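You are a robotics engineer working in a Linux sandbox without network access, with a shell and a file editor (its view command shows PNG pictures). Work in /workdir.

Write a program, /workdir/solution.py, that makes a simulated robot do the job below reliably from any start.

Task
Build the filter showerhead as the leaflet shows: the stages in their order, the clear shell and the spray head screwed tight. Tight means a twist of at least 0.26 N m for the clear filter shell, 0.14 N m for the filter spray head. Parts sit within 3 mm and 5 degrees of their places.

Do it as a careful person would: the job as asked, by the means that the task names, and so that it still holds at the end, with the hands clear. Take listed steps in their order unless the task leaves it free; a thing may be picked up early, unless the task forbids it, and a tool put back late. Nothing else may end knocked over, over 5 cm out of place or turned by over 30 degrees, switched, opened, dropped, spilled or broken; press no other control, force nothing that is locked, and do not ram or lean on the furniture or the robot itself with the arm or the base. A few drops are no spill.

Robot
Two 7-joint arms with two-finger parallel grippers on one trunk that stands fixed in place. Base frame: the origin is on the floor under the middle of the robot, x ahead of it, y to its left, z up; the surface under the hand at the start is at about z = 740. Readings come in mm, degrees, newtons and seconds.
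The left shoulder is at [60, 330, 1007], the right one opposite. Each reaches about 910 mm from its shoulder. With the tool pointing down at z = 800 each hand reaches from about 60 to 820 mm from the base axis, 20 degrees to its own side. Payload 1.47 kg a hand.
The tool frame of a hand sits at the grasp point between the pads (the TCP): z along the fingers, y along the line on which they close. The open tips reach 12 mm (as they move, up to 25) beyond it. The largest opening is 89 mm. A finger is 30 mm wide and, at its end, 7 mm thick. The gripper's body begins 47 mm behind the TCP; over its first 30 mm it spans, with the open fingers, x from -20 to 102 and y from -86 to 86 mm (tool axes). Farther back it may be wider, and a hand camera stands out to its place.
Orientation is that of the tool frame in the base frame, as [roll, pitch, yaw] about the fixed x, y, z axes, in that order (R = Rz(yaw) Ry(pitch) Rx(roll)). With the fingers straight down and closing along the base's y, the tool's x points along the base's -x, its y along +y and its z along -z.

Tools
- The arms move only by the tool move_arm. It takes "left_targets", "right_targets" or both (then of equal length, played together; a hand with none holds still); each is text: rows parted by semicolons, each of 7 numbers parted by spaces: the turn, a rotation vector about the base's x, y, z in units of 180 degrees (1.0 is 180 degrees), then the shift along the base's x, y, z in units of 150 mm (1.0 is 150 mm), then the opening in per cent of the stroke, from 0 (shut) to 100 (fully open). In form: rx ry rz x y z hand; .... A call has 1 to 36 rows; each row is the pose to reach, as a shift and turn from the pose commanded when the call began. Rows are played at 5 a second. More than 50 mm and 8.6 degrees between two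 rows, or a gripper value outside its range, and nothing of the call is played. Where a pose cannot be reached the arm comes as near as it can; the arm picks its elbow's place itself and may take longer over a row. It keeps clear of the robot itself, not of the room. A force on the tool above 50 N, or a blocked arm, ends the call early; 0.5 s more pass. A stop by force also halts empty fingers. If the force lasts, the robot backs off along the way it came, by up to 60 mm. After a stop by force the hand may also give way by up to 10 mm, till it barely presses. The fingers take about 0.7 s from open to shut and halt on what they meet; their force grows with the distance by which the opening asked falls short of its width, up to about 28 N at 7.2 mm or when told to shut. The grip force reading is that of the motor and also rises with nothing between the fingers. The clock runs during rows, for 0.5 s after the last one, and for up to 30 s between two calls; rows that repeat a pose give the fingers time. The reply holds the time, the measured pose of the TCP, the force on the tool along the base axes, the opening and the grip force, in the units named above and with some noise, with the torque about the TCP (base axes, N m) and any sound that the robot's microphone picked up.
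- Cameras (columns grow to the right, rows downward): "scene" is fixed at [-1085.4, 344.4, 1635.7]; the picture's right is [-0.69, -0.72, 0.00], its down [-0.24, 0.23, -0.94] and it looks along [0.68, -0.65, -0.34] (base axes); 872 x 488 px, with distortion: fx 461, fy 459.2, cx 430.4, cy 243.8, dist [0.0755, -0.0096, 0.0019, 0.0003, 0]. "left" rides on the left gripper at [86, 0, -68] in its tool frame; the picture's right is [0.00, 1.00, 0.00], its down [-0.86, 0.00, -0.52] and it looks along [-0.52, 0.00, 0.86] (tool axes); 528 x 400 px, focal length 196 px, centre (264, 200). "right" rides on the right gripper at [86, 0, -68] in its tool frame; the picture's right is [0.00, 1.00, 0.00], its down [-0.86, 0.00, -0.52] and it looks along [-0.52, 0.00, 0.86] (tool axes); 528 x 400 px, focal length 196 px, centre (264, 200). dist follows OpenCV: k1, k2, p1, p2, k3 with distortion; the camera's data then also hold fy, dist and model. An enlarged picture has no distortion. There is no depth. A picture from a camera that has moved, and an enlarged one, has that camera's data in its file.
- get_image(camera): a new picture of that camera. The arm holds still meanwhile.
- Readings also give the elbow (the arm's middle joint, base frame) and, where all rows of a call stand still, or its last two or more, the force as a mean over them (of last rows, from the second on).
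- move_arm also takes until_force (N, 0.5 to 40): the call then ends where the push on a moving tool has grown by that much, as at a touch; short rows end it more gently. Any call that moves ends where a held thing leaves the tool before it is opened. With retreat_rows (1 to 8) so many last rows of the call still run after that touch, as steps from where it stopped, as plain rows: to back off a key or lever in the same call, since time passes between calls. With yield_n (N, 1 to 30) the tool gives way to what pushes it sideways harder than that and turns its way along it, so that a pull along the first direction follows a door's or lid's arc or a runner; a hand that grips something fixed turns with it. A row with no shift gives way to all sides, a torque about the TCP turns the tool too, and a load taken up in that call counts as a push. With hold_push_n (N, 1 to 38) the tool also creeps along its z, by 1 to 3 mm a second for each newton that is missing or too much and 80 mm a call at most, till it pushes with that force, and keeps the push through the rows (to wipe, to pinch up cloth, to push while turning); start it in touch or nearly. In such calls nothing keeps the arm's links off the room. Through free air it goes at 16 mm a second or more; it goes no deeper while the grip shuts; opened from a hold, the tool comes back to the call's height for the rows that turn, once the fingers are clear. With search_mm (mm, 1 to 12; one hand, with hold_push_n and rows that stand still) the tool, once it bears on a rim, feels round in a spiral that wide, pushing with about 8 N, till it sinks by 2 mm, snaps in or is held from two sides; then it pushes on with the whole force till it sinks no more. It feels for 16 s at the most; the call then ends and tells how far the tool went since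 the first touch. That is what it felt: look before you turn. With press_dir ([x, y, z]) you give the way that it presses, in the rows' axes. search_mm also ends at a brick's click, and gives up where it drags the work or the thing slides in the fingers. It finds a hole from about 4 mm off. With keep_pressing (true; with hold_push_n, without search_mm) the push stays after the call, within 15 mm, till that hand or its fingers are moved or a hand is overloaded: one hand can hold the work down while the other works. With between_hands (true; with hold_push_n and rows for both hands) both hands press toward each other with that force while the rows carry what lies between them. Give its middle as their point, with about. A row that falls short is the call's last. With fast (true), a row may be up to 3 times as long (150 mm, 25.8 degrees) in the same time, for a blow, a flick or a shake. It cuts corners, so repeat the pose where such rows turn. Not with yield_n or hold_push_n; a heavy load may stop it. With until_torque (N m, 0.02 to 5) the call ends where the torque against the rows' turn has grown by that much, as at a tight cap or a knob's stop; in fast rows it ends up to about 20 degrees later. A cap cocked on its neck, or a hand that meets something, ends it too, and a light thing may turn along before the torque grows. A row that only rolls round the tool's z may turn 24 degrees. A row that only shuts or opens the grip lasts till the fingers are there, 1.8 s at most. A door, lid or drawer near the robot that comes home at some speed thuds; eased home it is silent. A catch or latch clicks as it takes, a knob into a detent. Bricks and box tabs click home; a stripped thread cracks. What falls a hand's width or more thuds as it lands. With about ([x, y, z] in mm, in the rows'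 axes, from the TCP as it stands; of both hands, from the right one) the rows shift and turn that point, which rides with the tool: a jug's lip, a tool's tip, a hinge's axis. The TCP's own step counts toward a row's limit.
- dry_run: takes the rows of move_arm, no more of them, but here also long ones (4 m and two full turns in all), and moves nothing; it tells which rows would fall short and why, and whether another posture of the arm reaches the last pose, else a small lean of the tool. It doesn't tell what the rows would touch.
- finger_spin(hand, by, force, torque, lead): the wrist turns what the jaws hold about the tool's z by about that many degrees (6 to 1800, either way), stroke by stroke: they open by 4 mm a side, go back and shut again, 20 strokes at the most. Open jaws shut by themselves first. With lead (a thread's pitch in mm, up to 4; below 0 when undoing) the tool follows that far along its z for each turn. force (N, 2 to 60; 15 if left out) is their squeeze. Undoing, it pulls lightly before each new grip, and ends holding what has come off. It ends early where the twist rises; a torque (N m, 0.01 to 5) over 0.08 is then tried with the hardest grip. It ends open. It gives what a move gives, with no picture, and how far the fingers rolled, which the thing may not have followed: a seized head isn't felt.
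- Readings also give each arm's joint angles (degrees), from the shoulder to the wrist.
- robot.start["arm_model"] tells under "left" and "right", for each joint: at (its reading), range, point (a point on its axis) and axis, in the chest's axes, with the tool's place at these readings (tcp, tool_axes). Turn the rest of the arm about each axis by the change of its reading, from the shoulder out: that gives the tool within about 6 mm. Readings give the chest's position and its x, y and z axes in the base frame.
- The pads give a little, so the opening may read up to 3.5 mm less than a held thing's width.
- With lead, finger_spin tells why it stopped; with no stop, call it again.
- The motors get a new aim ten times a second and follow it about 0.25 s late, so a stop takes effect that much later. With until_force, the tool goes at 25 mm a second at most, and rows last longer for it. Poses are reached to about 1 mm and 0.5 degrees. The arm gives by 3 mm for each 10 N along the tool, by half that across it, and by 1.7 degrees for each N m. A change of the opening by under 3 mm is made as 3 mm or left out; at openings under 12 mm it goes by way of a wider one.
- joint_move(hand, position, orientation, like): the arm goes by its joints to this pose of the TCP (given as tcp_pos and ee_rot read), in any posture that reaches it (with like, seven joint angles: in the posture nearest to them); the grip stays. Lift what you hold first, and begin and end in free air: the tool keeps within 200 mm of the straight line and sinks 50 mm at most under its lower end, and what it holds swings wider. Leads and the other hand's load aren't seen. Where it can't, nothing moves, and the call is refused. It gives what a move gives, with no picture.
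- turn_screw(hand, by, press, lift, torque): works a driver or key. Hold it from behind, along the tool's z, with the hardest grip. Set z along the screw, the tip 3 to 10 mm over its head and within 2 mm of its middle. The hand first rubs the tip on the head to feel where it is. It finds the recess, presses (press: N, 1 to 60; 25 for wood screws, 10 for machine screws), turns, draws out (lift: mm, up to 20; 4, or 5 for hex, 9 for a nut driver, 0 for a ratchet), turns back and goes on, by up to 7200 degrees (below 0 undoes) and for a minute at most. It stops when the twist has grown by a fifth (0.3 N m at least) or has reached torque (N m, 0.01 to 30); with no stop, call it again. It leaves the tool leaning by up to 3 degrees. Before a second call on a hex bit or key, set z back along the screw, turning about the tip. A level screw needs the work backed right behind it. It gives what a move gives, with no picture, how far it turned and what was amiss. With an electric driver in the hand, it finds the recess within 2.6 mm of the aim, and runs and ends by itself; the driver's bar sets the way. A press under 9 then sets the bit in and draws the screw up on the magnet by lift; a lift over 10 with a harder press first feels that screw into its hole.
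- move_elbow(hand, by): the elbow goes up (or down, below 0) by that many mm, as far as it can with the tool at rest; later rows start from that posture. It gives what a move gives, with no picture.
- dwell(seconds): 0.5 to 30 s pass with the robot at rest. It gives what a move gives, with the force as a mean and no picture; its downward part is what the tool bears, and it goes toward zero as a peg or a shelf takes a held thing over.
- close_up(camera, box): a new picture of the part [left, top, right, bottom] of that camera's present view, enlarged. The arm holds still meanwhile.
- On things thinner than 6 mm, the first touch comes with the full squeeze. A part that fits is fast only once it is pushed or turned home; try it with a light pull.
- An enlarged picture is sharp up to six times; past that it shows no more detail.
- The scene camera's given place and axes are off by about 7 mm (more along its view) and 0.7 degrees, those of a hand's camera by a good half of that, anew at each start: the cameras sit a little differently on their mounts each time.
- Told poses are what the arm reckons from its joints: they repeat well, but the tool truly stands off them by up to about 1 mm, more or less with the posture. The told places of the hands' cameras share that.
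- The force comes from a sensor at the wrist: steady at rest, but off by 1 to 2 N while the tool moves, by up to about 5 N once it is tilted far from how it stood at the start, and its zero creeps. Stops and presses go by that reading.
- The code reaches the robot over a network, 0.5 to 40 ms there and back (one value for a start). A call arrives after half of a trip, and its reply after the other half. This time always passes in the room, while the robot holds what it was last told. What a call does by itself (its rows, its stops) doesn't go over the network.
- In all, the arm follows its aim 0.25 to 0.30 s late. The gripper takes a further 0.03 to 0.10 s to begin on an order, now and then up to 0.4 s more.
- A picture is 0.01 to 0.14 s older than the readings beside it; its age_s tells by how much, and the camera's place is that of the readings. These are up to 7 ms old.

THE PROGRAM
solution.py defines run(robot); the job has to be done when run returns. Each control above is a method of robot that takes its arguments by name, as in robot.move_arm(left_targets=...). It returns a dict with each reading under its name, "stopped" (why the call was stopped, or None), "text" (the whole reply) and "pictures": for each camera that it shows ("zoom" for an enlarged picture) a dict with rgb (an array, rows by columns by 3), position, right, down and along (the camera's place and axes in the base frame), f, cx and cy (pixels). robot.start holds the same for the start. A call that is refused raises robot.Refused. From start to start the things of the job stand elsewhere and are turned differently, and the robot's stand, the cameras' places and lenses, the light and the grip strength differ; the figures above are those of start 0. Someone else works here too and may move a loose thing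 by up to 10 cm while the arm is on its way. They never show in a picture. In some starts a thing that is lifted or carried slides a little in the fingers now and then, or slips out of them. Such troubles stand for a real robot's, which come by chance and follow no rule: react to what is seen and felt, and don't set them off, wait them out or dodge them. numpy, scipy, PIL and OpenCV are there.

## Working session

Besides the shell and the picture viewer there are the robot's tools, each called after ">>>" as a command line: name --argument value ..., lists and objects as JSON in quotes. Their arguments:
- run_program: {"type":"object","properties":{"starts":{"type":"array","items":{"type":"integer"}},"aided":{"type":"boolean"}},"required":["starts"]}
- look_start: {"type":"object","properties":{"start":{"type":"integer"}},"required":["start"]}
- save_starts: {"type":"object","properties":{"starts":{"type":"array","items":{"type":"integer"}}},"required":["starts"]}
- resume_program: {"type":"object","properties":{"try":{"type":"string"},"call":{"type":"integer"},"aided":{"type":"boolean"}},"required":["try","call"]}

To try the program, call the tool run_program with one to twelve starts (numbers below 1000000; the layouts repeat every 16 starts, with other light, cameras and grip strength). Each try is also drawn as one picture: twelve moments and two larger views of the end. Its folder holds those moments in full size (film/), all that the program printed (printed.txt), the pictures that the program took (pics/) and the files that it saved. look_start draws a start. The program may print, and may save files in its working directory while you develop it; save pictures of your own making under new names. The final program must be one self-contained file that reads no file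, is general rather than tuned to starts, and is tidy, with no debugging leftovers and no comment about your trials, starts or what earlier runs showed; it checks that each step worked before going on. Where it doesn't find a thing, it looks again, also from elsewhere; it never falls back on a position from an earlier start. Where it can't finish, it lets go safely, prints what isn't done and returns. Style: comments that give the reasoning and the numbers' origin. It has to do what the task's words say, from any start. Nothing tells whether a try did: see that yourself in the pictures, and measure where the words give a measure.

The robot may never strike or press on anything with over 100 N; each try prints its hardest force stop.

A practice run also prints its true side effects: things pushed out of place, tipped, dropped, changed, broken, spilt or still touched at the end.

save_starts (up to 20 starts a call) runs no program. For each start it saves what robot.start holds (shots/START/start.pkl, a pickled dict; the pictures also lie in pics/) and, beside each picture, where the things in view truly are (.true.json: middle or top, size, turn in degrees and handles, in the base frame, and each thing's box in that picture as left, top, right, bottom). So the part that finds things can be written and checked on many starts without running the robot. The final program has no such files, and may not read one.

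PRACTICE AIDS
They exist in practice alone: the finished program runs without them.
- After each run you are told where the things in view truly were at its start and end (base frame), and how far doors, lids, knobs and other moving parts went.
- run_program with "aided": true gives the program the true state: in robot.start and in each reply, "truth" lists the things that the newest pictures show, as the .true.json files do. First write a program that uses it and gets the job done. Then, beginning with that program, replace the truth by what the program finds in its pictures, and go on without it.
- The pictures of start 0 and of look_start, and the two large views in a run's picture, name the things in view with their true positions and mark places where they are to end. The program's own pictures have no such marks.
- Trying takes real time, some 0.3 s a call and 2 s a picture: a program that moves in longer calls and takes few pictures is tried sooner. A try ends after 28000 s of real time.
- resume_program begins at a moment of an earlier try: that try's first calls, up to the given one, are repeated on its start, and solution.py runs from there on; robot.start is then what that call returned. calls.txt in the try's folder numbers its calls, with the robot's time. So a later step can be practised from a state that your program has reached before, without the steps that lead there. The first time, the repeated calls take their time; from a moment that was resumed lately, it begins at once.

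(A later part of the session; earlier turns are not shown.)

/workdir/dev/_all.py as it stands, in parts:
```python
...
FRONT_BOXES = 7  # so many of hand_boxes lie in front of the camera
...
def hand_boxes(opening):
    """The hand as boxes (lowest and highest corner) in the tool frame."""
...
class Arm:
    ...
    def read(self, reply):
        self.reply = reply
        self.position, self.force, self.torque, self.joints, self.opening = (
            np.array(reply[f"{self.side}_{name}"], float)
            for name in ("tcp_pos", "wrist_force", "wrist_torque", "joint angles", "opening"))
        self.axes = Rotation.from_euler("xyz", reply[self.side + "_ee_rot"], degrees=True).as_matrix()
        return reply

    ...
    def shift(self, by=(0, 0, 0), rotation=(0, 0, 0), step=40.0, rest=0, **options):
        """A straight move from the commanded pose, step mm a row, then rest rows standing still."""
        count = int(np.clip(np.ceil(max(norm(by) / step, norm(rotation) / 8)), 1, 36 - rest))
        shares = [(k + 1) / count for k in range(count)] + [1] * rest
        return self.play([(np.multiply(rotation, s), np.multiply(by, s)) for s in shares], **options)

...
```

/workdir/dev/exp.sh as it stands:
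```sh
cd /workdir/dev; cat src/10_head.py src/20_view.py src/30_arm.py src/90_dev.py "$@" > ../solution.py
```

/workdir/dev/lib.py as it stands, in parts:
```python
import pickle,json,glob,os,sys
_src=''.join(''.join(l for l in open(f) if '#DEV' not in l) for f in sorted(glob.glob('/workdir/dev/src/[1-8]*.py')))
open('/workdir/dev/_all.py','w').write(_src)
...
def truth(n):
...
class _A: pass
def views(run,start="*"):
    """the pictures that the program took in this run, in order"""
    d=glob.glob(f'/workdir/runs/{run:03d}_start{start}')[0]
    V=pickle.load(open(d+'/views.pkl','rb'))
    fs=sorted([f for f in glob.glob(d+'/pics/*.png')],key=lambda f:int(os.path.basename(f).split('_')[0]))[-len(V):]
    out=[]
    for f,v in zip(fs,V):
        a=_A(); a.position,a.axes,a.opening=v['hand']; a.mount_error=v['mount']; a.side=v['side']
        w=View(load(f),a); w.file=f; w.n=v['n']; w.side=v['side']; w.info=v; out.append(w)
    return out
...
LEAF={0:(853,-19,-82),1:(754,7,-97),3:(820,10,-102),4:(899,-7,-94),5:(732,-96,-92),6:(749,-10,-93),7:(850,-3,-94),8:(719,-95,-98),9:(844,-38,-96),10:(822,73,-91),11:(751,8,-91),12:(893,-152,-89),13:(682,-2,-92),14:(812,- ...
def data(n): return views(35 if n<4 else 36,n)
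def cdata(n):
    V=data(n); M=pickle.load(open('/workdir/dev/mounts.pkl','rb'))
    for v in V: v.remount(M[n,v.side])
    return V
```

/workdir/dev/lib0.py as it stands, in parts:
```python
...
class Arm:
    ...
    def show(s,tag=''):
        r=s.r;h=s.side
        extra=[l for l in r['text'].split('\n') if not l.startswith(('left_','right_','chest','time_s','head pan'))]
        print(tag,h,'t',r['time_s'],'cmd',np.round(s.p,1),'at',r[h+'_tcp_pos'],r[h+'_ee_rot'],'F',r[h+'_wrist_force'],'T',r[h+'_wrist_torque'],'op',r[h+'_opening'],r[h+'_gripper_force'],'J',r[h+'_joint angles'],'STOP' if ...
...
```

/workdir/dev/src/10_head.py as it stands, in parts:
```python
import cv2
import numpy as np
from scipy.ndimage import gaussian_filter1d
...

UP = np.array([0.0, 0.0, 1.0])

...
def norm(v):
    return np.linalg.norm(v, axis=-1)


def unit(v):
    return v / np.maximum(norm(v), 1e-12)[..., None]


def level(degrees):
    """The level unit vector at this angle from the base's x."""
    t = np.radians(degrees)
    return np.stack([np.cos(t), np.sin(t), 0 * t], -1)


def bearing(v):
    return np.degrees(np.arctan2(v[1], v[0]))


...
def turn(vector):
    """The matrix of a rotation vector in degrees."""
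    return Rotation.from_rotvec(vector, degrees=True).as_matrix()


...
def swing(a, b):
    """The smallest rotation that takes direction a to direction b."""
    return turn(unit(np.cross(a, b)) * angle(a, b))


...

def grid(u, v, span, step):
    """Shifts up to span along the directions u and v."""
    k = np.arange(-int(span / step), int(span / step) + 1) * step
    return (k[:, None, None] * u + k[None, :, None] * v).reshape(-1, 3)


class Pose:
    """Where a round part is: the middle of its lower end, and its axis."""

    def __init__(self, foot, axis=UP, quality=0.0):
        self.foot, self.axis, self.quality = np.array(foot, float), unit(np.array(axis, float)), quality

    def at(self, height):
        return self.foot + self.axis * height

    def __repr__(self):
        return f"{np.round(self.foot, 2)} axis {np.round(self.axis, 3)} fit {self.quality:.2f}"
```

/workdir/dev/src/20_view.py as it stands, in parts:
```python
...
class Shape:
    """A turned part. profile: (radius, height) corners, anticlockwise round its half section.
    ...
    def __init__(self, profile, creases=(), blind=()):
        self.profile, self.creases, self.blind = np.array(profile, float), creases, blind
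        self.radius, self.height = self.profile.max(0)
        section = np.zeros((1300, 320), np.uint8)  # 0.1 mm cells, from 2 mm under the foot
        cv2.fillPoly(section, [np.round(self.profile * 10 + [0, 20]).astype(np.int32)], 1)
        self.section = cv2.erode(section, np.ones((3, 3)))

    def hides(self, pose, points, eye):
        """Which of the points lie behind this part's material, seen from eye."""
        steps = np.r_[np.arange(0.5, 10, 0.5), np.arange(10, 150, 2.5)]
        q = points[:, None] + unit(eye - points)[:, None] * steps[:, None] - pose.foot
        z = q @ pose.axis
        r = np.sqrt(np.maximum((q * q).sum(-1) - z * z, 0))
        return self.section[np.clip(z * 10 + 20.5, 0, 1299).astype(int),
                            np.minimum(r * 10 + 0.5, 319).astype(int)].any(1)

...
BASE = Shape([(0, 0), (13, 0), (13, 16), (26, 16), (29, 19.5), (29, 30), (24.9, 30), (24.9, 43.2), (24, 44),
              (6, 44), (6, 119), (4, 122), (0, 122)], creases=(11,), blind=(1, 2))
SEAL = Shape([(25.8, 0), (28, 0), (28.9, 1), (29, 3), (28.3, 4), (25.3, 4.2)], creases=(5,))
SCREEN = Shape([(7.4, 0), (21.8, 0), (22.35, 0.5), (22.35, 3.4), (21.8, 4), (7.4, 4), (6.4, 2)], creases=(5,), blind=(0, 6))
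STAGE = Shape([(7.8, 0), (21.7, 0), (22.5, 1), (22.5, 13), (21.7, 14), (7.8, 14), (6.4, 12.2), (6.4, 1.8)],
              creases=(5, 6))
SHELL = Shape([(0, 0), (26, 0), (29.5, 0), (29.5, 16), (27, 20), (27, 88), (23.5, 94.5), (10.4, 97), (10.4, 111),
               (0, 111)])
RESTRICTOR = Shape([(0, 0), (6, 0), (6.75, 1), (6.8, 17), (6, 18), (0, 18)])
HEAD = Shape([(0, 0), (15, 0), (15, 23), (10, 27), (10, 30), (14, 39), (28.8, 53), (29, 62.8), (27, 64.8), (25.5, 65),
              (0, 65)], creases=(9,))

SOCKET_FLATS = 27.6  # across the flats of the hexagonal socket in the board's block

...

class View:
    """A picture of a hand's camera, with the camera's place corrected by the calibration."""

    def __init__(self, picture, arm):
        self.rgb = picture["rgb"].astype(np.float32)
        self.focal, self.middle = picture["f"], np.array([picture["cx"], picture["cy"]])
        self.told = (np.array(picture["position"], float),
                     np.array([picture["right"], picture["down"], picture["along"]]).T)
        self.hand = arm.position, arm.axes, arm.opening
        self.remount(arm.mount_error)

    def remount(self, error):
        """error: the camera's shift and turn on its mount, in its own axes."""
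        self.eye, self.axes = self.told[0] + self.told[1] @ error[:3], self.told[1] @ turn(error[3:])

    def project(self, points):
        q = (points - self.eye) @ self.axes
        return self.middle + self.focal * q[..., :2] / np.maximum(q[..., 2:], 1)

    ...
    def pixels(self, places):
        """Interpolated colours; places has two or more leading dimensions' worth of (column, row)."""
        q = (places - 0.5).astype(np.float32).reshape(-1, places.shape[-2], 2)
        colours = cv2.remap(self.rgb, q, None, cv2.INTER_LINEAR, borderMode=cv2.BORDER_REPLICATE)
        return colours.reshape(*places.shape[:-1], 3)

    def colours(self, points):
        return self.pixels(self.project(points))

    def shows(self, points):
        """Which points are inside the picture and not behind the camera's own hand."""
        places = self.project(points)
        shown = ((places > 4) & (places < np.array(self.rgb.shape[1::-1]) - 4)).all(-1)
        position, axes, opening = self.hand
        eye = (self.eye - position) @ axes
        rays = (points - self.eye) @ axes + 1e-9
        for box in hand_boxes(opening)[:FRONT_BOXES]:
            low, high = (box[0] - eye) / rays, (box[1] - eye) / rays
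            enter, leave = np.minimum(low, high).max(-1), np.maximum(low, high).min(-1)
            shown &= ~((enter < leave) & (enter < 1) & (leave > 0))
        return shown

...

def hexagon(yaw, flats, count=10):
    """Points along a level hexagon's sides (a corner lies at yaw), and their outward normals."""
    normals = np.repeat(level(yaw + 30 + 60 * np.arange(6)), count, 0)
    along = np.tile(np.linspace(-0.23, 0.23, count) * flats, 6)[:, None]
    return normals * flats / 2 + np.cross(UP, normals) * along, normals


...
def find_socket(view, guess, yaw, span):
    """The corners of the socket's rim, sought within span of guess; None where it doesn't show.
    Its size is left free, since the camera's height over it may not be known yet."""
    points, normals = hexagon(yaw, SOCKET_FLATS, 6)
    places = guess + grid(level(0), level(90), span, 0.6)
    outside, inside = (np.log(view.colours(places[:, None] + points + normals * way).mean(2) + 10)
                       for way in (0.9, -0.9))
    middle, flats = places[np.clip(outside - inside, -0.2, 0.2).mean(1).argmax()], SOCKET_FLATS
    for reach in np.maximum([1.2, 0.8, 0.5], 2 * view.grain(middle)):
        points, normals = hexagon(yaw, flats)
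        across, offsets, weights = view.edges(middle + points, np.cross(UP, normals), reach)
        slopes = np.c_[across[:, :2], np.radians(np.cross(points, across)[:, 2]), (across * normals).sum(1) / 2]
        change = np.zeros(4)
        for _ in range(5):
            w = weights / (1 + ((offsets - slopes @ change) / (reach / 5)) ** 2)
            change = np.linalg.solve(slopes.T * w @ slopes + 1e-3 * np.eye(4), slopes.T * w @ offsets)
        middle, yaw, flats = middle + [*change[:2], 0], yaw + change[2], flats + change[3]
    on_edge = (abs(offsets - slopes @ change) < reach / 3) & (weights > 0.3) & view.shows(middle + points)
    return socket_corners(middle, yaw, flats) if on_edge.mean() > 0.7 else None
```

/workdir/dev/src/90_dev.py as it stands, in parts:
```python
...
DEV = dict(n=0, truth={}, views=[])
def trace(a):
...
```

View /workdir/dev/a.png

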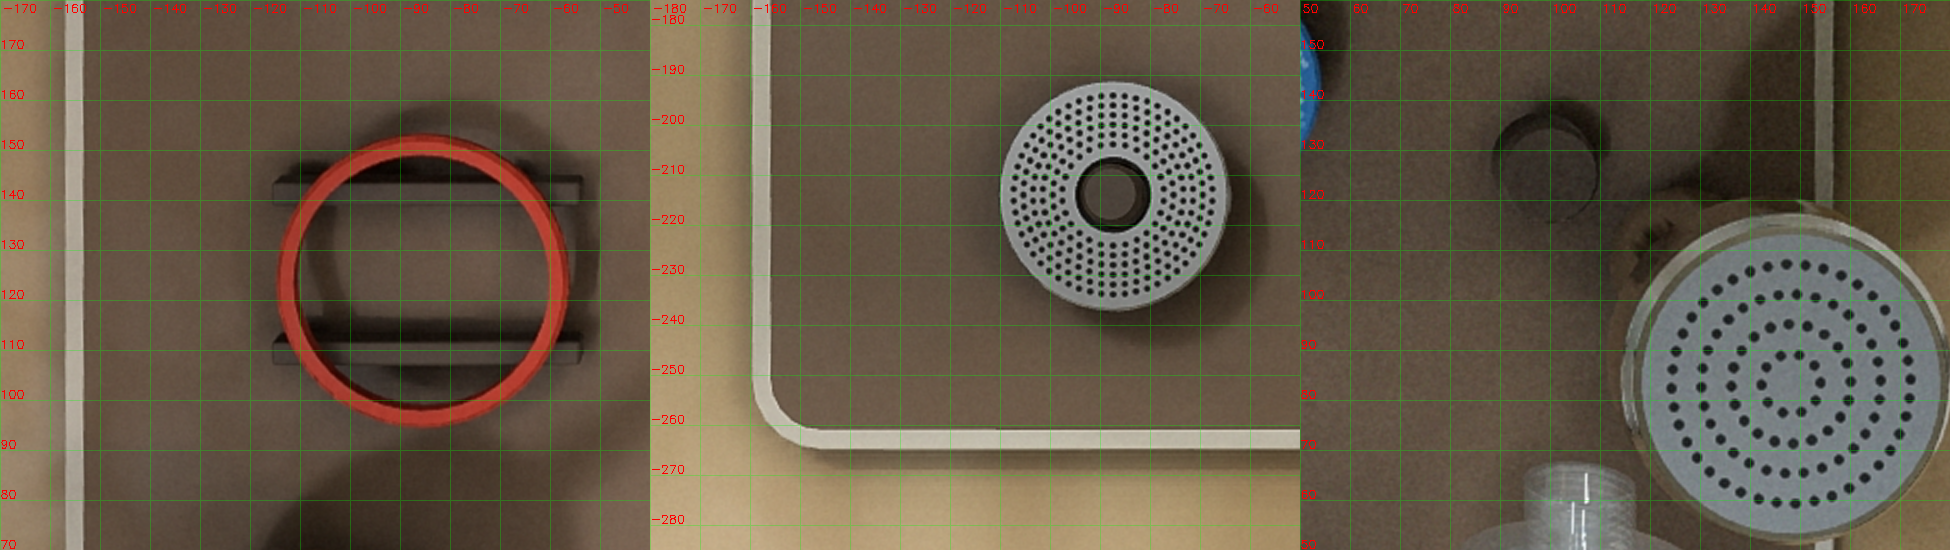

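```bash
cd /workdir/dev; cp -r src src_exp; sed -i 's#src/#src_exp/#g' exp.sh; python3 - <<'E'
s=open('src/10_head.py').read()
a=s.index('class Pose:')
s=s[:a]+'''def box_distance(points, boxes):
    """The least distance from any point to each box (lowest and highest corner); negative inside."""
    beyond = np.maximum(boxes[:, None, 0] - points, points - boxes[:, None, 1])
    return (norm(np.maximum(beyond, 0)) + np.minimum(beyond.max(-1), 0)).min(1, initial=np.inf)


class Pose:
    """Where a round part is: the middle of its lower end, and its axis."""

    def __init__(self, foot, axis=UP, quality=0.0):
        self.foot, self.axis, self.quality = np.array(foot, float), unit(np.array(axis, float)), quality

    def at(self, height):
        return self.foot + self.axis * height

    def shifted(self, by):
        return Pose(self.foot + by, self.axis, self.quality)

    def turned(self, rotation, about):
        return Pose(about + turn(rotation) @ (self.foot - about), turn(rotation) @ self.axis, self.quality)

    def __repr__(self):  #DEV
        return f"{np.round(self.foot, 1)} ax{np.round(self.axis, 3)} q{self.quality:.2f}"  #DEV


class Frame:
    """A place and axes: those of a hand's tool, of the board or of the leaflet."""

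    def __init__(self, origin, axes):
        self.origin, self.axes = np.array(origin, float), axes

    def shifted(self, by):
        return Frame(self.origin + by, self.axes)

    def turned(self, rotation, about):
        return Frame(about + turn(rotation) @ (self.origin - about), turn(rotation) @ self.axes)

    def world(self, thing):
        """Points or a pose, from this frame to the base frame."""
        if isinstance(thing, Pose):
            return Pose(self.world(thing.foot), self.axes @ thing.axis, thing.quality)
        return self.origin + thing @ self.axes.T

    def local(self, thing):
        """Points or a pose, from the base frame to this one."""
        return Frame(-self.origin @ self.axes, self.axes.T).world(thing)


'''
s=s.replace("UP = np.array([0.0, 0.0, 1.0])","AHEAD, LEFT, UP = np.eye(3)")
s=s.replace("import cv2\n","import itertools\n\nimport cv2\n")
s=s.replace('''def grid(u, v, span, step):''','''def grid(span, step, u=AHEAD, v=LEFT):''')
open('src/10_head.py','w').write(s)

s=open('src/20_view.py').read()
s=s.replace('''    def hides(self, pose''','''    def cloud(self, pose, step=3.0):
        """Points on the surface, at most step apart."""
        if step not in self.clouds:
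            rings = np.concatenate([np.linspace(a, b, int(norm(b - a) / step) + 1, endpoint=False)
                                    for a, b in zip(self.profile, np.roll(self.profile, -1, 0))])
            self.clouds[step] = np.concatenate([
                level(np.linspace(0, 360, int(2 * np.pi * r / step) + 1, endpoint=False)) * r + UP * z
                for r, z in rings if r > 0])
        return Frame(pose.foot, swing(UP, pose.axis)).world(self.clouds[step])

    def hides(self, pose''')
s=s.replace('''        self.section = cv2.erode(section, np.ones((3, 3)))
''','''        self.section = cv2.erode(section, np.ones((3, 3)))
        self.clouds = {}
''')
s=s.replace('''SOCKET_FLATS = 27.6''','''# What has a colour of its own on the parts whose chrome mirrors the board.
BASE_PLASTIC = Shape([(0, 30), (24.9, 30), (24.9, 44), (6, 44), (6, 121), (0, 121)])
HEAD_FACE = Shape([(0, 64), (25.5, 64), (25.5, 65), (0, 65)])

SOCKET_FLATS = 27.6''')
s=s.replace('''        self.told = (np.array(picture["position"], float),
                     np.array([picture["right"], picture["down"], picture["along"]]).T)
        self.hand = arm.position, arm.axes, arm.opening
''','''        self.told = Frame(picture["position"] - arm.offset,
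                          np.array([picture["right"], picture["down"], picture["along"]]).T)
        self.hand, self.opening = arm.hand, arm.opening
''')
s=s.replace('''self.told[0] + self.told[1] @ error[:3], self.told[1] @ turn(error[3:])''','''self.told.world(error[:3]), self.told.axes @ turn(error[3:])''')
s=s.replace('''    def shows(self, points):
        """Which points are inside the picture and not behind the camera's own hand."""
        places = self.project(points)
        shown = ((places > 4) & (places < np.array(self.rgb.shape[1::-1]) - 4)).all(-1)
        position, axes, opening = self.hand
        eye = (self.eye - position) @ axes
        rays = (points - self.eye) @ axes + 1e-9
        for box in hand_boxes(opening)[:FRONT_BOXES]:''','''    def on_level(self, place, height):
        """The point at this height that shows at a place in the picture."""
        ray = self.axes @ np.r_[(place - self.middle) / self.focal, 1]
        return self.eye + ray * (height - self.eye[2]) / min(ray[2], -0.05)

    def covers(self, points):
        places = self.project(points)
        return ((places > 4) & (places < np.array(self.rgb.shape[1::-1]) - 4)).all(-1)

    def silhouette(self, shape, pose):
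        """1 in the pixels that the part would fill, 0 in the others."""
        points = shape.cloud(pose, 1.5)
        columns, rows = self.project(points[self.covers(points)]).astype(int).T
        mask = np.zeros(self.rgb.shape[:2], np.uint8)
        mask[rows, columns] = 1
        return cv2.morphologyEx(mask, cv2.MORPH_CLOSE, disc(1 + 1.5 / self.grain(pose.foot)))

    def shows(self, points):
        """Which points are inside the picture and not behind the camera's own hand."""
        shown = self.covers(points)
        eye, rays = self.hand.local(self.eye), (points - self.eye) @ self.hand.axes + 1e-9
        for box in hand_boxes(self.opening)[:FRONT_BOXES]:''')
s=s.replace('''class View:''','''def disc(radius):
    return cv2.getStructuringElement(cv2.MORPH_ELLIPSE, (2 * int(radius) + 1,) * 2)


def tint(colours):
    """Logarithms of red over green, of blue over green and of the brightness. Light and camera
    only add to these, so they drop out of the difference between two things in one picture."""
    logs = np.log(colours + 8)
    return np.stack([logs[..., 0] - logs[..., 1], logs[..., 2] - logs[..., 1], logs.mean(-1)], -1)


class View:''')
s=s.replace("grid(level(0), level(90), span, 0.6)","grid(span, 0.6)")
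s=s.replace('''def hexagon(''','''def find_frame(views, outline, guess, span, swivel):
    """Where a big thing stands, within span (mm) and swivel (degrees) of the guess; None if it doesn't
    show. outline: points of its edge in its own frame, and the directions to the edge's lighter side."""
    points, normals = outline
    step = span
    while step > 0.7:
        step, best = max(span / 10, 0.7), None
        shifts = grid(span, step)
        turns = int(np.ceil(np.radians(swivel) * norm(points).max() / step))
        for yaw in np.linspace(-swivel, swivel, 2 * turns + 1):
            frame, rise, seen = guess.turned(UP * yaw, guess.origin), [], []
            for view in views:
                light, dark = (frame.world(points + normals * way * max(step, 2)) + shifts[:, None] for way in (1, -1))
                seen.append(view.covers(light))
                rise.append(np.log((view.colours(light)[..., 2] + 8) / (view.colours(dark)[..., 2] + 8)))
            rise, seen = np.hstack(rise), np.hstack(seen)
            merit = (np.tanh(2 * rise) * seen).sum(1)
            i = merit.argmax()
            if best is None or merit[i] > best[0]:
                best = merit[i], frame.shifted(shifts[i]), rise[i][seen[i]]
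        guess, span, swivel = best[1], 1.5 * step, 1.5 * swivel / turns
    print('   frame', guess.origin, round(bearing(guess.axes[:, 0]), 2), len(best[2]), (best[2] > 0.15).mean().round(2))  #DEV
    return guess if (best[2] > 0.15).sum() > 0.55 * max(len(best[2]), len(points)) else None


def rectangle(middle, u, v, half_u, half_v):
    """Points along a rectangle's sides, short of the corners, and their outward normals."""
    t = np.linspace(-0.9, 0.9, 16)[:, None]
    sides = [(way * a * half_a + t * b * half_b, way * a + 0 * t) for way in (1, -1)
             for a, b, half_a, half_b in ((u, v, half_u, half_v), (v, u, half_v, half_u))]
    points, normals = (np.concatenate(column) for column in zip(*sides))
    return middle + points, normals


def hexagon(''')
open('src/20_view.py','w').write(s)
E
cat > src/40_table.py <<'E'
# ----------------------------------------------------------------- the table

# The board's frame lies in the middle of its top. Its blocks, as middle, half sizes and top:
# the board itself, the socket's block, the seal's two rails and three pegs.
BLOCKS = np.array([(0, 0, 160, 265, 0), (25, 0, 36, 36, 16), (-85, 109, 31, 2.5, 7), (-85, 141, 31, 2.5, 7),
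                   (-85, 215, 10, 10, 8), (-85, -215, 10, 10, 8), (100, 125, 10, 10, 8)])
TABLE_TOP = -8.0
SOCKET = np.array([25, 0, 16.0])  # the middle of its rim
BORDER = rectangle(0, AHEAD, LEFT, 156.2, 261.2)  # the inner edge of the board's white border

# The leaflet is an A3 sheet that leans back by 28 degrees; its frame lies in the middle of its lower edge.
SHEET_UP = turn(LEFT * 28) @ UP
SHEET = rectangle(SHEET_UP * 148.5, LEFT, SHEET_UP, -210, -148.5)  # negative sizes: the light side is inside
STAGE_PANELS = ((-82, 228), (-162, 228), (158, 144), (79, 144))  # the new part in steps 4 to 7: leftward, upward

# The first two numbers of tint(), less those of the brown board, as measured on the parts.
HUES = {"brown": (0, 0), "grey": (-0.18, 0.17), "red": (0.45, 0), "orange": (0.25, -0.76), "blue": (-0.52, 0.42),
        "green": (-0.65, -0.3)}


class Table:
    """What is known of the things on the table."""

    def __init__(self, board):
        self.board = board
        self.leaflet = None
        self.loose = {}  # part: pose
        self.built = []  # the parts that are in their places

    def seat(self, part):
        return Pose(self.board.world(SOCKET * [1, 1, 0] + UP * part.seat))

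    def things(self, without=None):
        placed = {**self.loose, **{part: self.seat(part) for part in self.built}}
        return [(part.shape, pose) for part, pose in placed.items() if part is not without]

    def ground(self, points):
        """The height of the table, or of the board and its blocks, under each point."""
        over = (abs(self.board.local(points)[..., None, :2] - BLOCKS[:, :2]) <= BLOCKS[:, 2:4]).all(-1)
        return self.board.origin[2] + np.where(over, BLOCKS[:, 4], TABLE_TOP).max(-1)

    def set_down(self, shape, pose):
        """The pose, raised or lowered till the part just touches the ground."""
        points = shape.cloud(pose)
        return pose.shifted(UP * (self.ground(points) - points[:, 2]).max())

    def tipped(self, shape, pose):
        """The pose on the ground, and those that the part would tip into where it overhangs
        a step: the ones that bring its middle lower."""
        flat, middle = self.set_down(shape, pose), shape.height / 2
        poses = [self.set_down(shape, flat.turned(level(way) * tilt, flat.at(middle)))
                 for way in range(0, 360, 30) for tilt in (7, 13, 19, 25)]
        return [flat] + [pose for pose in poses if pose.at(middle)[2] < flat.at(middle)[2]]

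    def brown(self, view):
        """The board's tint in a picture of the table."""
        points = self.board.world(grid(250, 12, AHEAD * 0.6))
        return np.median(tint(view.colours(points))[view.shows(points)], 0)

    def likeness(self, part, view, brown):
        """1 in the pixels that have the part's colour, else 0."""
        tints = tint(cv2.GaussianBlur(view.rgb, (0, 0), 0.7)) - brown
        nearest = norm(tints[..., None, :2] - np.array(list(HUES.values()))).argmin(-1)
        lit = (part.brightness[0] < tints[..., 2]) & (tints[..., 2] < part.brightness[1])
        return ((nearest == list(HUES).index(part.hue)) & lit).astype(np.float32)

    def spot(self, part, view, tilts):
        """Rough poses, with the axis at one of these tilts, in which the part would account
        for a patch of its colour in a picture of the table. The likeliest comes first."""
        like, middle = self.likeness(part, view, self.brown(view)), part.shape.height / 2
        # Where other things are known to show, a colour says little either way.
        if self.leaflet:
            cv2.fillConvexPoly(like, cv2.convexHull(view.project(self.leaflet.world(SHEET[0])).astype(np.int32)), 0.4)
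        for shape, pose in self.things(without=part):
            like[view.silhouette(shape, pose) > 0] *= 0.3
        grain = view.grain(view.on_level(view.middle, self.board.origin[2]))
        size = part.shape.radius / grain
        patches = cv2.GaussianBlur(like, (0, 0), 0.75 * size) - cv2.GaussianBlur(like, (0, 0), 1.5 * size)
        rows, columns = np.nonzero((patches == cv2.dilate(patches, disc(size))) & (patches > 0.015))
        found = []
        for seed in np.c_[columns, rows][np.argsort(-patches[rows, columns])[:6]]:
            matches = []
            for axis in [turn(level(way) * tilt) @ UP for tilt in tilts for way in range(0, 360, 10 if tilt % 180 else 360)]:
                pose = self.set_down(part.shape, Pose(view.on_level(seed, self.board.origin[2]), axis))
                patch = part.coloured.cloud(pose).mean(0)
                pose = pose.shifted(view.on_level(seed, patch[2]) - patch)
                merit, by = match(like, view.silhouette(part.coloured, pose), 2 + 5 / grain, int(size) + 2)
                place = view.on_level(view.project(pose.at(middle)) + by, pose.at(middle)[2])
                matches.append(Pose(place - axis * middle, axis, merit))
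            found.append(max(matches, key=lambda pose: pose.quality))
        found = [pose for pose in found if pose.quality > 0.3 and view.shows(pose.at(middle))]
        return sorted(found, key=lambda pose: -pose.quality)


def match(like, silhouette, band, reach):
    """How much more like there is inside the silhouette than in a band round it, at the best
    shift within reach, and that shift. All in pixels."""
    if not silhouette.any():
        return 0.0, np.zeros(2)
    around = cv2.dilate(silhouette, disc(band)) - cv2.dilate(silhouette, disc(1))
    x, y, width, height = cv2.boundingRect(around | silhouette)
    weights = (silhouette / silhouette.sum() - around / around.sum())[y:y + height, x:x + width]
    window = np.pad(like, reach, "edge")[y:y + height + 2 * reach, x:x + width + 2 * reach]
    _, merit, _, place = cv2.minMaxLoc(cv2.matchTemplate(window, weights.astype(np.float32), cv2.TM_CCORR))
    return merit, np.array(place) - reach


E
cat > src/35_parts.py <<'E'
# ----------------------------------------------------------------- the parts

class Part:
    """A part of the kit.
    seat: the height of its foot over the base's foot, once it is in its place.
    width: what the opening reads while it is held.
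    hue, brightness: its colour (see HUES), and the range of the third number of tint() against the board's.
    tilts: the angles from upright at which its axis can rest; the first is the one it is laid out in."""

    def __init__(self, name, shape, seat, width, hue, brightness=(-9, 9), tilts=(0,), coloured=None):
        self.name, self.shape, self.seat, self.width = name, shape, seat, width
        self.hue, self.brightness, self.tilts, self.coloured = hue, brightness, tilts, coloured or shape


LIGHT = (-0.3, 9)
def kit():
    return [Part("base", BASE, 0, 11, "grey", LIGHT, (0, 104), BASE_PLASTIC),
            Part("seal", SEAL, 30, 4, "red"),
            Part("screen0", SCREEN, 44, 44, "grey", LIGHT),
            Part("cotton", STAGE, 48, 44, "grey", LIGHT, (0, 90)),
            Part("copper", STAGE, 62, 44, "orange", tilts=(0, 90)),
            Part("carbon", STAGE, 76, 44, "grey", (-9, 0.15), (0, 90)),
            Part("mineral", STAGE, 90, 44, "blue", tilts=(0, 90)),
            Part("screen1", SCREEN, 104, 44, "grey", LIGHT),
            Part("shell", SHELL, 34, 54, "grey", LIGHT, (91, 0)),
            Part("restrictor", RESTRICTOR, 138, 13, "green", tilts=(0, 90)),
            Part("head", HEAD, 136, 58, "grey", LIGHT, (0, 75, 180), HEAD_FACE)]


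E
python3 - <<'E'
s=open('/workdir/dev/lib.py').read()
s=s.replace("a=_A(); a.position,a.axes,a.opening=v['hand'];","a=_A(); a.hand=Frame(*v['hand'][:2]); a.opening=v['hand'][2]; a.offset=v.get('offset',np.zeros(3));")
s=s.replace("if '#DEV' not in l","if 'trace(' not in l")
open('/workdir/dev/lib.py','w').write(s)
E
cat > t9.py <<'E'
from lib import *
import time,_all
K=kit(); _all.print=lambda *a:0
W={}
for n in range(16):
    V=data(n); T=truth(n); t=time.time()
    b0=find_frame(V[:2],BORDER,Frame([480,0,748],np.eye(3)),240,15)
    V=cdata(n); b=find_frame(V[2:4],BORDER,b0,15,2)
    tb=Table(b); tb.leaflet=lf=find_frame(V[-1:],SHEET,b.shifted([220,0,-8]),140,25)
    print(n,b0.origin[:2]-T['board']['centre'][:2],b.origin[:2]-T['board']['centre'][:2],lf and np.r_[lf.world(AHEAD*96.5)[:2],bearing(lf.axes[:,0])-90]-LEAF.get(n,0),round(time.time()-t,1),end=' ');t=time.time()
    W[n]=(b,lf)
    for p in K:
        c=sorted([q for v in V[2:4] for q in tb.spot(p,v,p.tilts[:1])],key=lambda q:-q.quality)
        d=[norm((q.at(p.shape.height/2)-T[p.name]['centre'])[:2]) for q in c]
        i=next((i for i,x in enumerate(d) if x<15),None)
        print(p.name[:3], 'MISS' if i is None else f'{i}:{c[i].quality:.2f}/{d[i]:.0f}',end=' ')
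    print(round(time.time()-t,1))
pickle.dump(W,open('frames.pkl','wb'))
E
python3 t9.py
```

```text
0 [-0.5 -1.2] [ 0.2 -0.5] [1.12 0.6  0.58] 1.7 bas 0:0.76/2 sea 0:0.96/0 scr 1:0.99/0 cot 1:0.90/1 cop 0:0.93/0 car 0:0.88/1 min 0:0.96/1 scr 2:0.94/1 she 0:0.90/1 res 0:0.82/1 hea 0:0.83/1 9.7Traceback (most recent call last):
  File "/workdir/dev/t9.py", line 8, in <module>
    V=cdata(n); b=find_frame(V[2:4],BORDER,b0,15,2)
                  ~~~~~~~~~~^^^^^^^^^^^^^^^^^^^^^^^
  File "/workdir/dev/_all.py", line 357, in find_frame
    frame, rise, seen = guess.turned(UP * yaw, guess.origin), [], []
                        ^^^^^^^^^^^^
AttributeError: 'NoneType' object has no attribute 'turned'
```

```bash
cd /workdir/dev; python3 - <<'E'
s=open('src/20_view.py').read()
s=s.replace('def find_frame(views, outline, guess, span, swivel):','def find_frame(views, outline, guess, span, swivel, finest=0.7):').replace('while step > 0.7:','while step > finest:').replace('max(span / 10, 0.7)','max(span / 10, finest)')
open('src/20_view.py','w').write(s)
E
sed -i 's/240,15)/240,15,8)/' t9.py; python3 t9.py
```

```text
0 [ 1. -7.] [ 0.2 -0.3] [1.15 0.6  0.46] 1.0 bas 0:0.76/2 sea 0:0.96/0 scr 1:0.99/0 cot 1:0.90/1 cop 0:0.93/0 car 0:0.88/1 min 0:0.96/1 scr 2:0.94/1 she 0:0.90/1 res 0:0.82/1 hea 0:0.83/1 6.3
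1 [ 4. -2.] [ 0.2 -0.5] [1.13 0.22 0.23] 1.3 bas 4:0.46/2 sea 0:0.94/0 scr 0:0.98/0 cot 1:0.86/0 cop 0:0.94/1 car 0:0.84/1 min 0:0.93/1 scr 1:0.94/1 she 0:0.85/1 res 0:0.89/0 hea 0:0.92/4 7.1
2 [-5.  9.] [-0.5  0. ] [ 862.34 -187.27  -98.5 ] 0.8 bas 0:0.67/3 sea 0:0.96/0 scr 0:0.97/1 cot 2:0.85/1 cop 0:0.94/0 car 0:0.81/2 min 0:0.95/1 scr 1:0.96/1 she 0:0.85/2 res 0:0.96/1 hea 0:0.82/1 6.8
3 [-1.  2.] [-0.2 -0.2] [1.5  0.36 0.31] 1.2 bas 1:0.70/1 sea 0:0.95/1 scr 1:0.98/1 cot 2:0.87/1 cop 0:0.90/0 car 0:0.86/1 min 0:0.92/1 scr 0:0.99/1 she 0:0.90/2 res 0:0.92/1 hea 0:0.97/0 8.1
4 [7. 0.] [0.2 0. ] [ 3.81 -0.02 -0.41] 0.9 bas 0:0.77/2 sea 0:0.97/1 scr 1:0.97/1 cot 1:0.89/0 cop 0:0.93/1 car 0:0.84/1 min 0:0.95/0 scr 2:0.94/0 she 0:0.90/1 res 0:0.87/0 hea 0:0.82/0 5.9
5 [-4.  2.] [-0.2  0.5] [ 1.64  0.27 -0.03] 1.6 bas 3:0.52/5 sea 0:0.97/1 scr 2:0.98/0 cot 1:0.94/1 cop 0:0.96/1 car 0:0.85/1 min 0:0.97/1 scr 0:1.00/0 she 0:0.89/2 res 0:0.93/1 hea 0:0.98/0 7.1Traceback (most recent call last):
  File "/workdir/dev/t9.py", line 9, in <module>
    tb=Table(b); tb.leaflet=lf=find_frame(V[-1:],SHEET,b.shifted([220,0,-8]),140,25)
                                                       ^^^^^^^^^
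AttributeError: 'NoneType' object has no attribute 'shifted'
```

```bash
cd /workdir/dev; cat > t7.py <<'E'
from lib import *
for n in range(6,16):
    V=data(n); T=truth(n); print(n,T['board']['centre'])
    b0=find_frame(V[:2],BORDER,Frame([480,0,748],np.eye(3)),240,15,8)
    V=cdata(n); b=find_frame(V[2:4],BORDER,b0,30,5)
E
python3 t7.py | head -24
```

```text
6 [444.0, -40.0, 752.0]
   frame [496. -48. 748.] -3.28 83 0.59
   frame [496.9 -40.4 748. ] -0.31 72 0.5
7 [544.0, -40.0, 752.0]
   frame [552. -32. 748.] 0.47 84 0.68
   frame [543.7 -39.6 748. ] 0.03 73 0.93
8 [394.0, -40.0, 752.0]
   frame [320. -40. 748.] 2.81 83 0.58
   frame [323.  -40.7 748. ] -0.08 72 0.65
9 [526.0, 53.0, 752.0]
   frame [600.  40. 748.] -4.69 82 0.41Traceback (most recent call last):
  File "/workdir/dev/t7.py", line 5, in <module>
    V=cdata(n); b=find_frame(V[2:4],BORDER,b0,30,5)
                  ~~~~~~~~~~^^^^^^^^^^^^^^^^^^^^^^^
  File "/workdir/dev/_all.py", line 357, in find_frame
    frame, rise, seen = guess.turned(UP * yaw, guess.origin), [], []
                        ^^^^^^^^^^^^
AttributeError: 'NoneType' object has no attribute 'turned'
```

```bash
cd /workdir/dev; python3 - <<'E'
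s=open('src/20_view.py').read()
s=s.replace('''show. outline: points of its edge in its own frame, and the directions to the edge's lighter side."""
    points, normals = outline''','''show. outline: points of its edge in its own frame, the directions to the edge's lighter side,
    and the colour channel in which that side is lighter. finest: the last step of the search, in mm."""
    points, normals, channel = outline''')
s=s.replace('rise.append(np.log((view.colours(light)[..., 2] + 8) / (view.colours(dark)[..., 2] + 8)))','rise.append(np.log((view.colours(light) + 8) / (view.colours(dark) + 8))[..., channel])').replace('max(span / 10, finest)','max(span / 24, finest)').replace('best[1], 1.5 * step, 1.5 * swivel / turns','best[1], 1.6 * step, 2 * swivel / turns')
open('src/20_view.py','w').write(s)
s=open('src/40_table.py').read()
s=s.replace('BORDER = rectangle(0, AHEAD, LEFT, 156.2, 261.2)','BORDER = *rectangle(0, AHEAD, LEFT, 156.2, 261.2), 1').replace('SHEET = rectangle(SHEET_UP * 148.5, LEFT, SHEET_UP, -210, -148.5)','SHEET = *rectangle(SHEET_UP * 148.5, LEFT, SHEET_UP, -210, -148.5), 2')
open('src/40_table.py','w').write(s)
E
python3 t9.py
```

```text
0 [-5. -1.] [-0.1 -1. ] [1.09 0.77 0.42] 7.7 bas 0:0.76/2 sea 0:0.96/0 scr 1:0.99/0 cot 1:0.90/1 cop 0:0.93/0 car 0:0.88/1 min 0:0.96/1 scr 2:0.94/1 she 0:0.90/1 res 0:0.82/1 hea 0:0.83/1 13.8
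1 [4. 0.] [ 0.5 -0.7] [1.46 0.04 0.38] 10.0 bas 4:0.46/2 sea 0:0.94/0 scr 0:0.98/0 cot 1:0.86/0 cop 0:0.94/1 car 0:0.84/1 min 0:0.93/1 scr 1:0.94/1 she 0:0.85/1 res 0:0.89/0 hea 0:0.92/4 8.6
2 [ 3. -5.] [-0.5 -0.1] [ 861.88 -187.11  -98.49] 6.4 bas 0:0.67/3 sea 0:0.96/0 scr 0:0.97/1 cot 2:0.85/1 cop 0:0.94/0 car 0:0.81/2 min 0:0.95/1 scr 1:0.96/1 she 0:0.85/2 res 0:0.96/1 hea 0:0.82/1 7.1
3 [-1.  6.] [-0.3 -0.3] [1.64 0.28 0.33] 8.2 bas 1:0.70/1 sea 0:0.95/1 scr 1:0.98/1 cot 2:0.87/1 cop 0:0.90/0 car 0:0.86/1 min 0:0.92/1 scr 0:0.99/1 she 0:0.90/2 res 0:0.92/1 hea 0:0.97/0 6.5
4 [5. 2.] [ 0.1 -0.1] [ 3.22  0.05 -0.59] 7.4 bas 0:0.77/2 sea 0:0.97/1 scr 1:0.97/1 cot 1:0.89/0 cop 0:0.93/1 car 0:0.84/1 min 0:0.95/0 scr 2:0.93/0 she 0:0.90/1 res 0:0.87/0 hea 0:0.82/0 6.1
5 [-4.  0.] [0.2 0.7] [ 1.1   0.11 -0.11] 7.4 bas 3:0.52/5 sea 0:0.97/1 scr 2:0.98/0 cot 1:0.94/1 cop 0:0.96/1 car 0:0.85/1 min 0:0.97/1 scr 0:1.00/0 she 0:0.89/2 res 0:0.93/1 hea 0:0.98/0 6.4
6 [-2. -2.] [ 0.1 -0.6] [1.45 1.12 0.22] 6.8 bas 1:0.69/1 sea 0:0.94/1 scr 0:0.99/0 cot 1:0.90/1 cop 0:0.92/1 car 0:0.84/1 min 0:0.96/0 scr 1:0.98/0 she 0:0.84/1 res 0:0.92/0 hea 0:0.95/1 7.6
7 [4. 2.] [-0.2 -0.1] [ 3.68  1.   -0.67] 6.8 bas 4:0.61/1 sea 0:0.96/0 scr 0:0.99/0 cot 0:0.93/0 cop 0:0.95/1 car 0:0.75/4 min 0:0.93/0 scr 2:0.97/0 she 0:0.87/2 res 0:0.79/1 hea 0:0.98/1 7.5
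8 [ 6. -6.] [-0.3 -0.4] [ 1.98 -0.94  0.21] 5.3 bas 0:0.79/13 sea 0:0.95/1 scr 1:0.97/1 cot 1:0.92/1 cop 0:0.94/1 car 0:0.86/1 min 0:0.93/1 scr 2:0.95/1 she 0:0.79/3 res 0:0.93/1 hea 2:0.68/2 7.0
9 [ 4. -3.] [-0.9  1.2] [0.84 0.58 0.22] 7.8 bas MISS sea 0:0.96/1 scr 1:0.98/1 cot 2:0.95/0 cop 0:0.93/2 car 0:0.85/2 min 0:0.92/1 scr 0:0.98/0 she 0:0.83/4 res 0:0.93/1 hea 0:0.90/1 6.9
10 [4. 0.] [-0.2 -0.7] [2.3  1.48 0.46] 6.6 bas 0:0.86/2 sea 0:0.96/1 scr 1:0.95/1 cot 2:0.90/1 cop 0:0.94/0 car 0:0.86/2 min 0:0.91/1 scr 0:0.98/0 she 0:0.84/1 res 0:0.94/1 hea 0:0.97/0 7.9
11 [-2. 10.] [ 0.1 -0.5] [ 0.27 -0.48  0.84] 7.9 bas 4:0.55/4 sea 0:0.97/1 scr 0:0.99/1 cot 0:0.92/1 cop 0:0.92/0 car 0:0.70/1 min 0:0.94/0 scr 2:0.96/1 she 0:0.79/1 res 0:0.91/1 hea 0:0.82/1 6.1
12 [3. 8.] [-0.5  0.3] [ 1.69 -0.17 -0.03] 6.4 bas 0:0.79/3 sea 0:0.95/0 scr 2:0.97/1 cot 2:0.92/1 cop 0:0.97/1 car 0:0.84/1 min 0:0.96/0 scr 1:0.98/0 she 0:0.88/7 res 0:0.95/0 hea 0:0.91/1 8.1
13 [ 6. -2.] [-0.3 -0.6] [1.33 0.32 0.37] 9.1 bas 0:0.84/3 sea 0:0.96/1 scr 0:0.99/0 cot 1:0.88/2 cop 0:0.95/1 car 0:0.69/0 min 0:0.99/1 scr 1:0.97/0 she 0:0.83/4 res 0:0.75/2 hea 0:0.83/2 8.0
14 [-1.  1.] [-0.3  0.3] [ 2.51 -1.17 -0.38] 7.2 bas 0:0.71/5 sea 0:0.95/1 scr 0:0.99/0 cot 0:0.97/0 cop 0:0.91/0 car 0:0.79/3 min 0:0.96/1 scr 1:0.99/1 she 0:0.86/2 res 0:0.94/1 hea 0:0.84/1 8.2
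15 [6. 0.] [0.4 0.7] [ 2.99 -1.65  0.08] 6.7 bas 1:0.76/4 sea 0:0.98/1 scr 2:0.96/0 cot 1:0.90/0 cop 0:0.95/1 car 0:0.81/2 min 0:0.95/0 scr 0:0.99/0 she 0:0.79/7 res 0:0.83/1 hea 0:0.97/0 6.6
```

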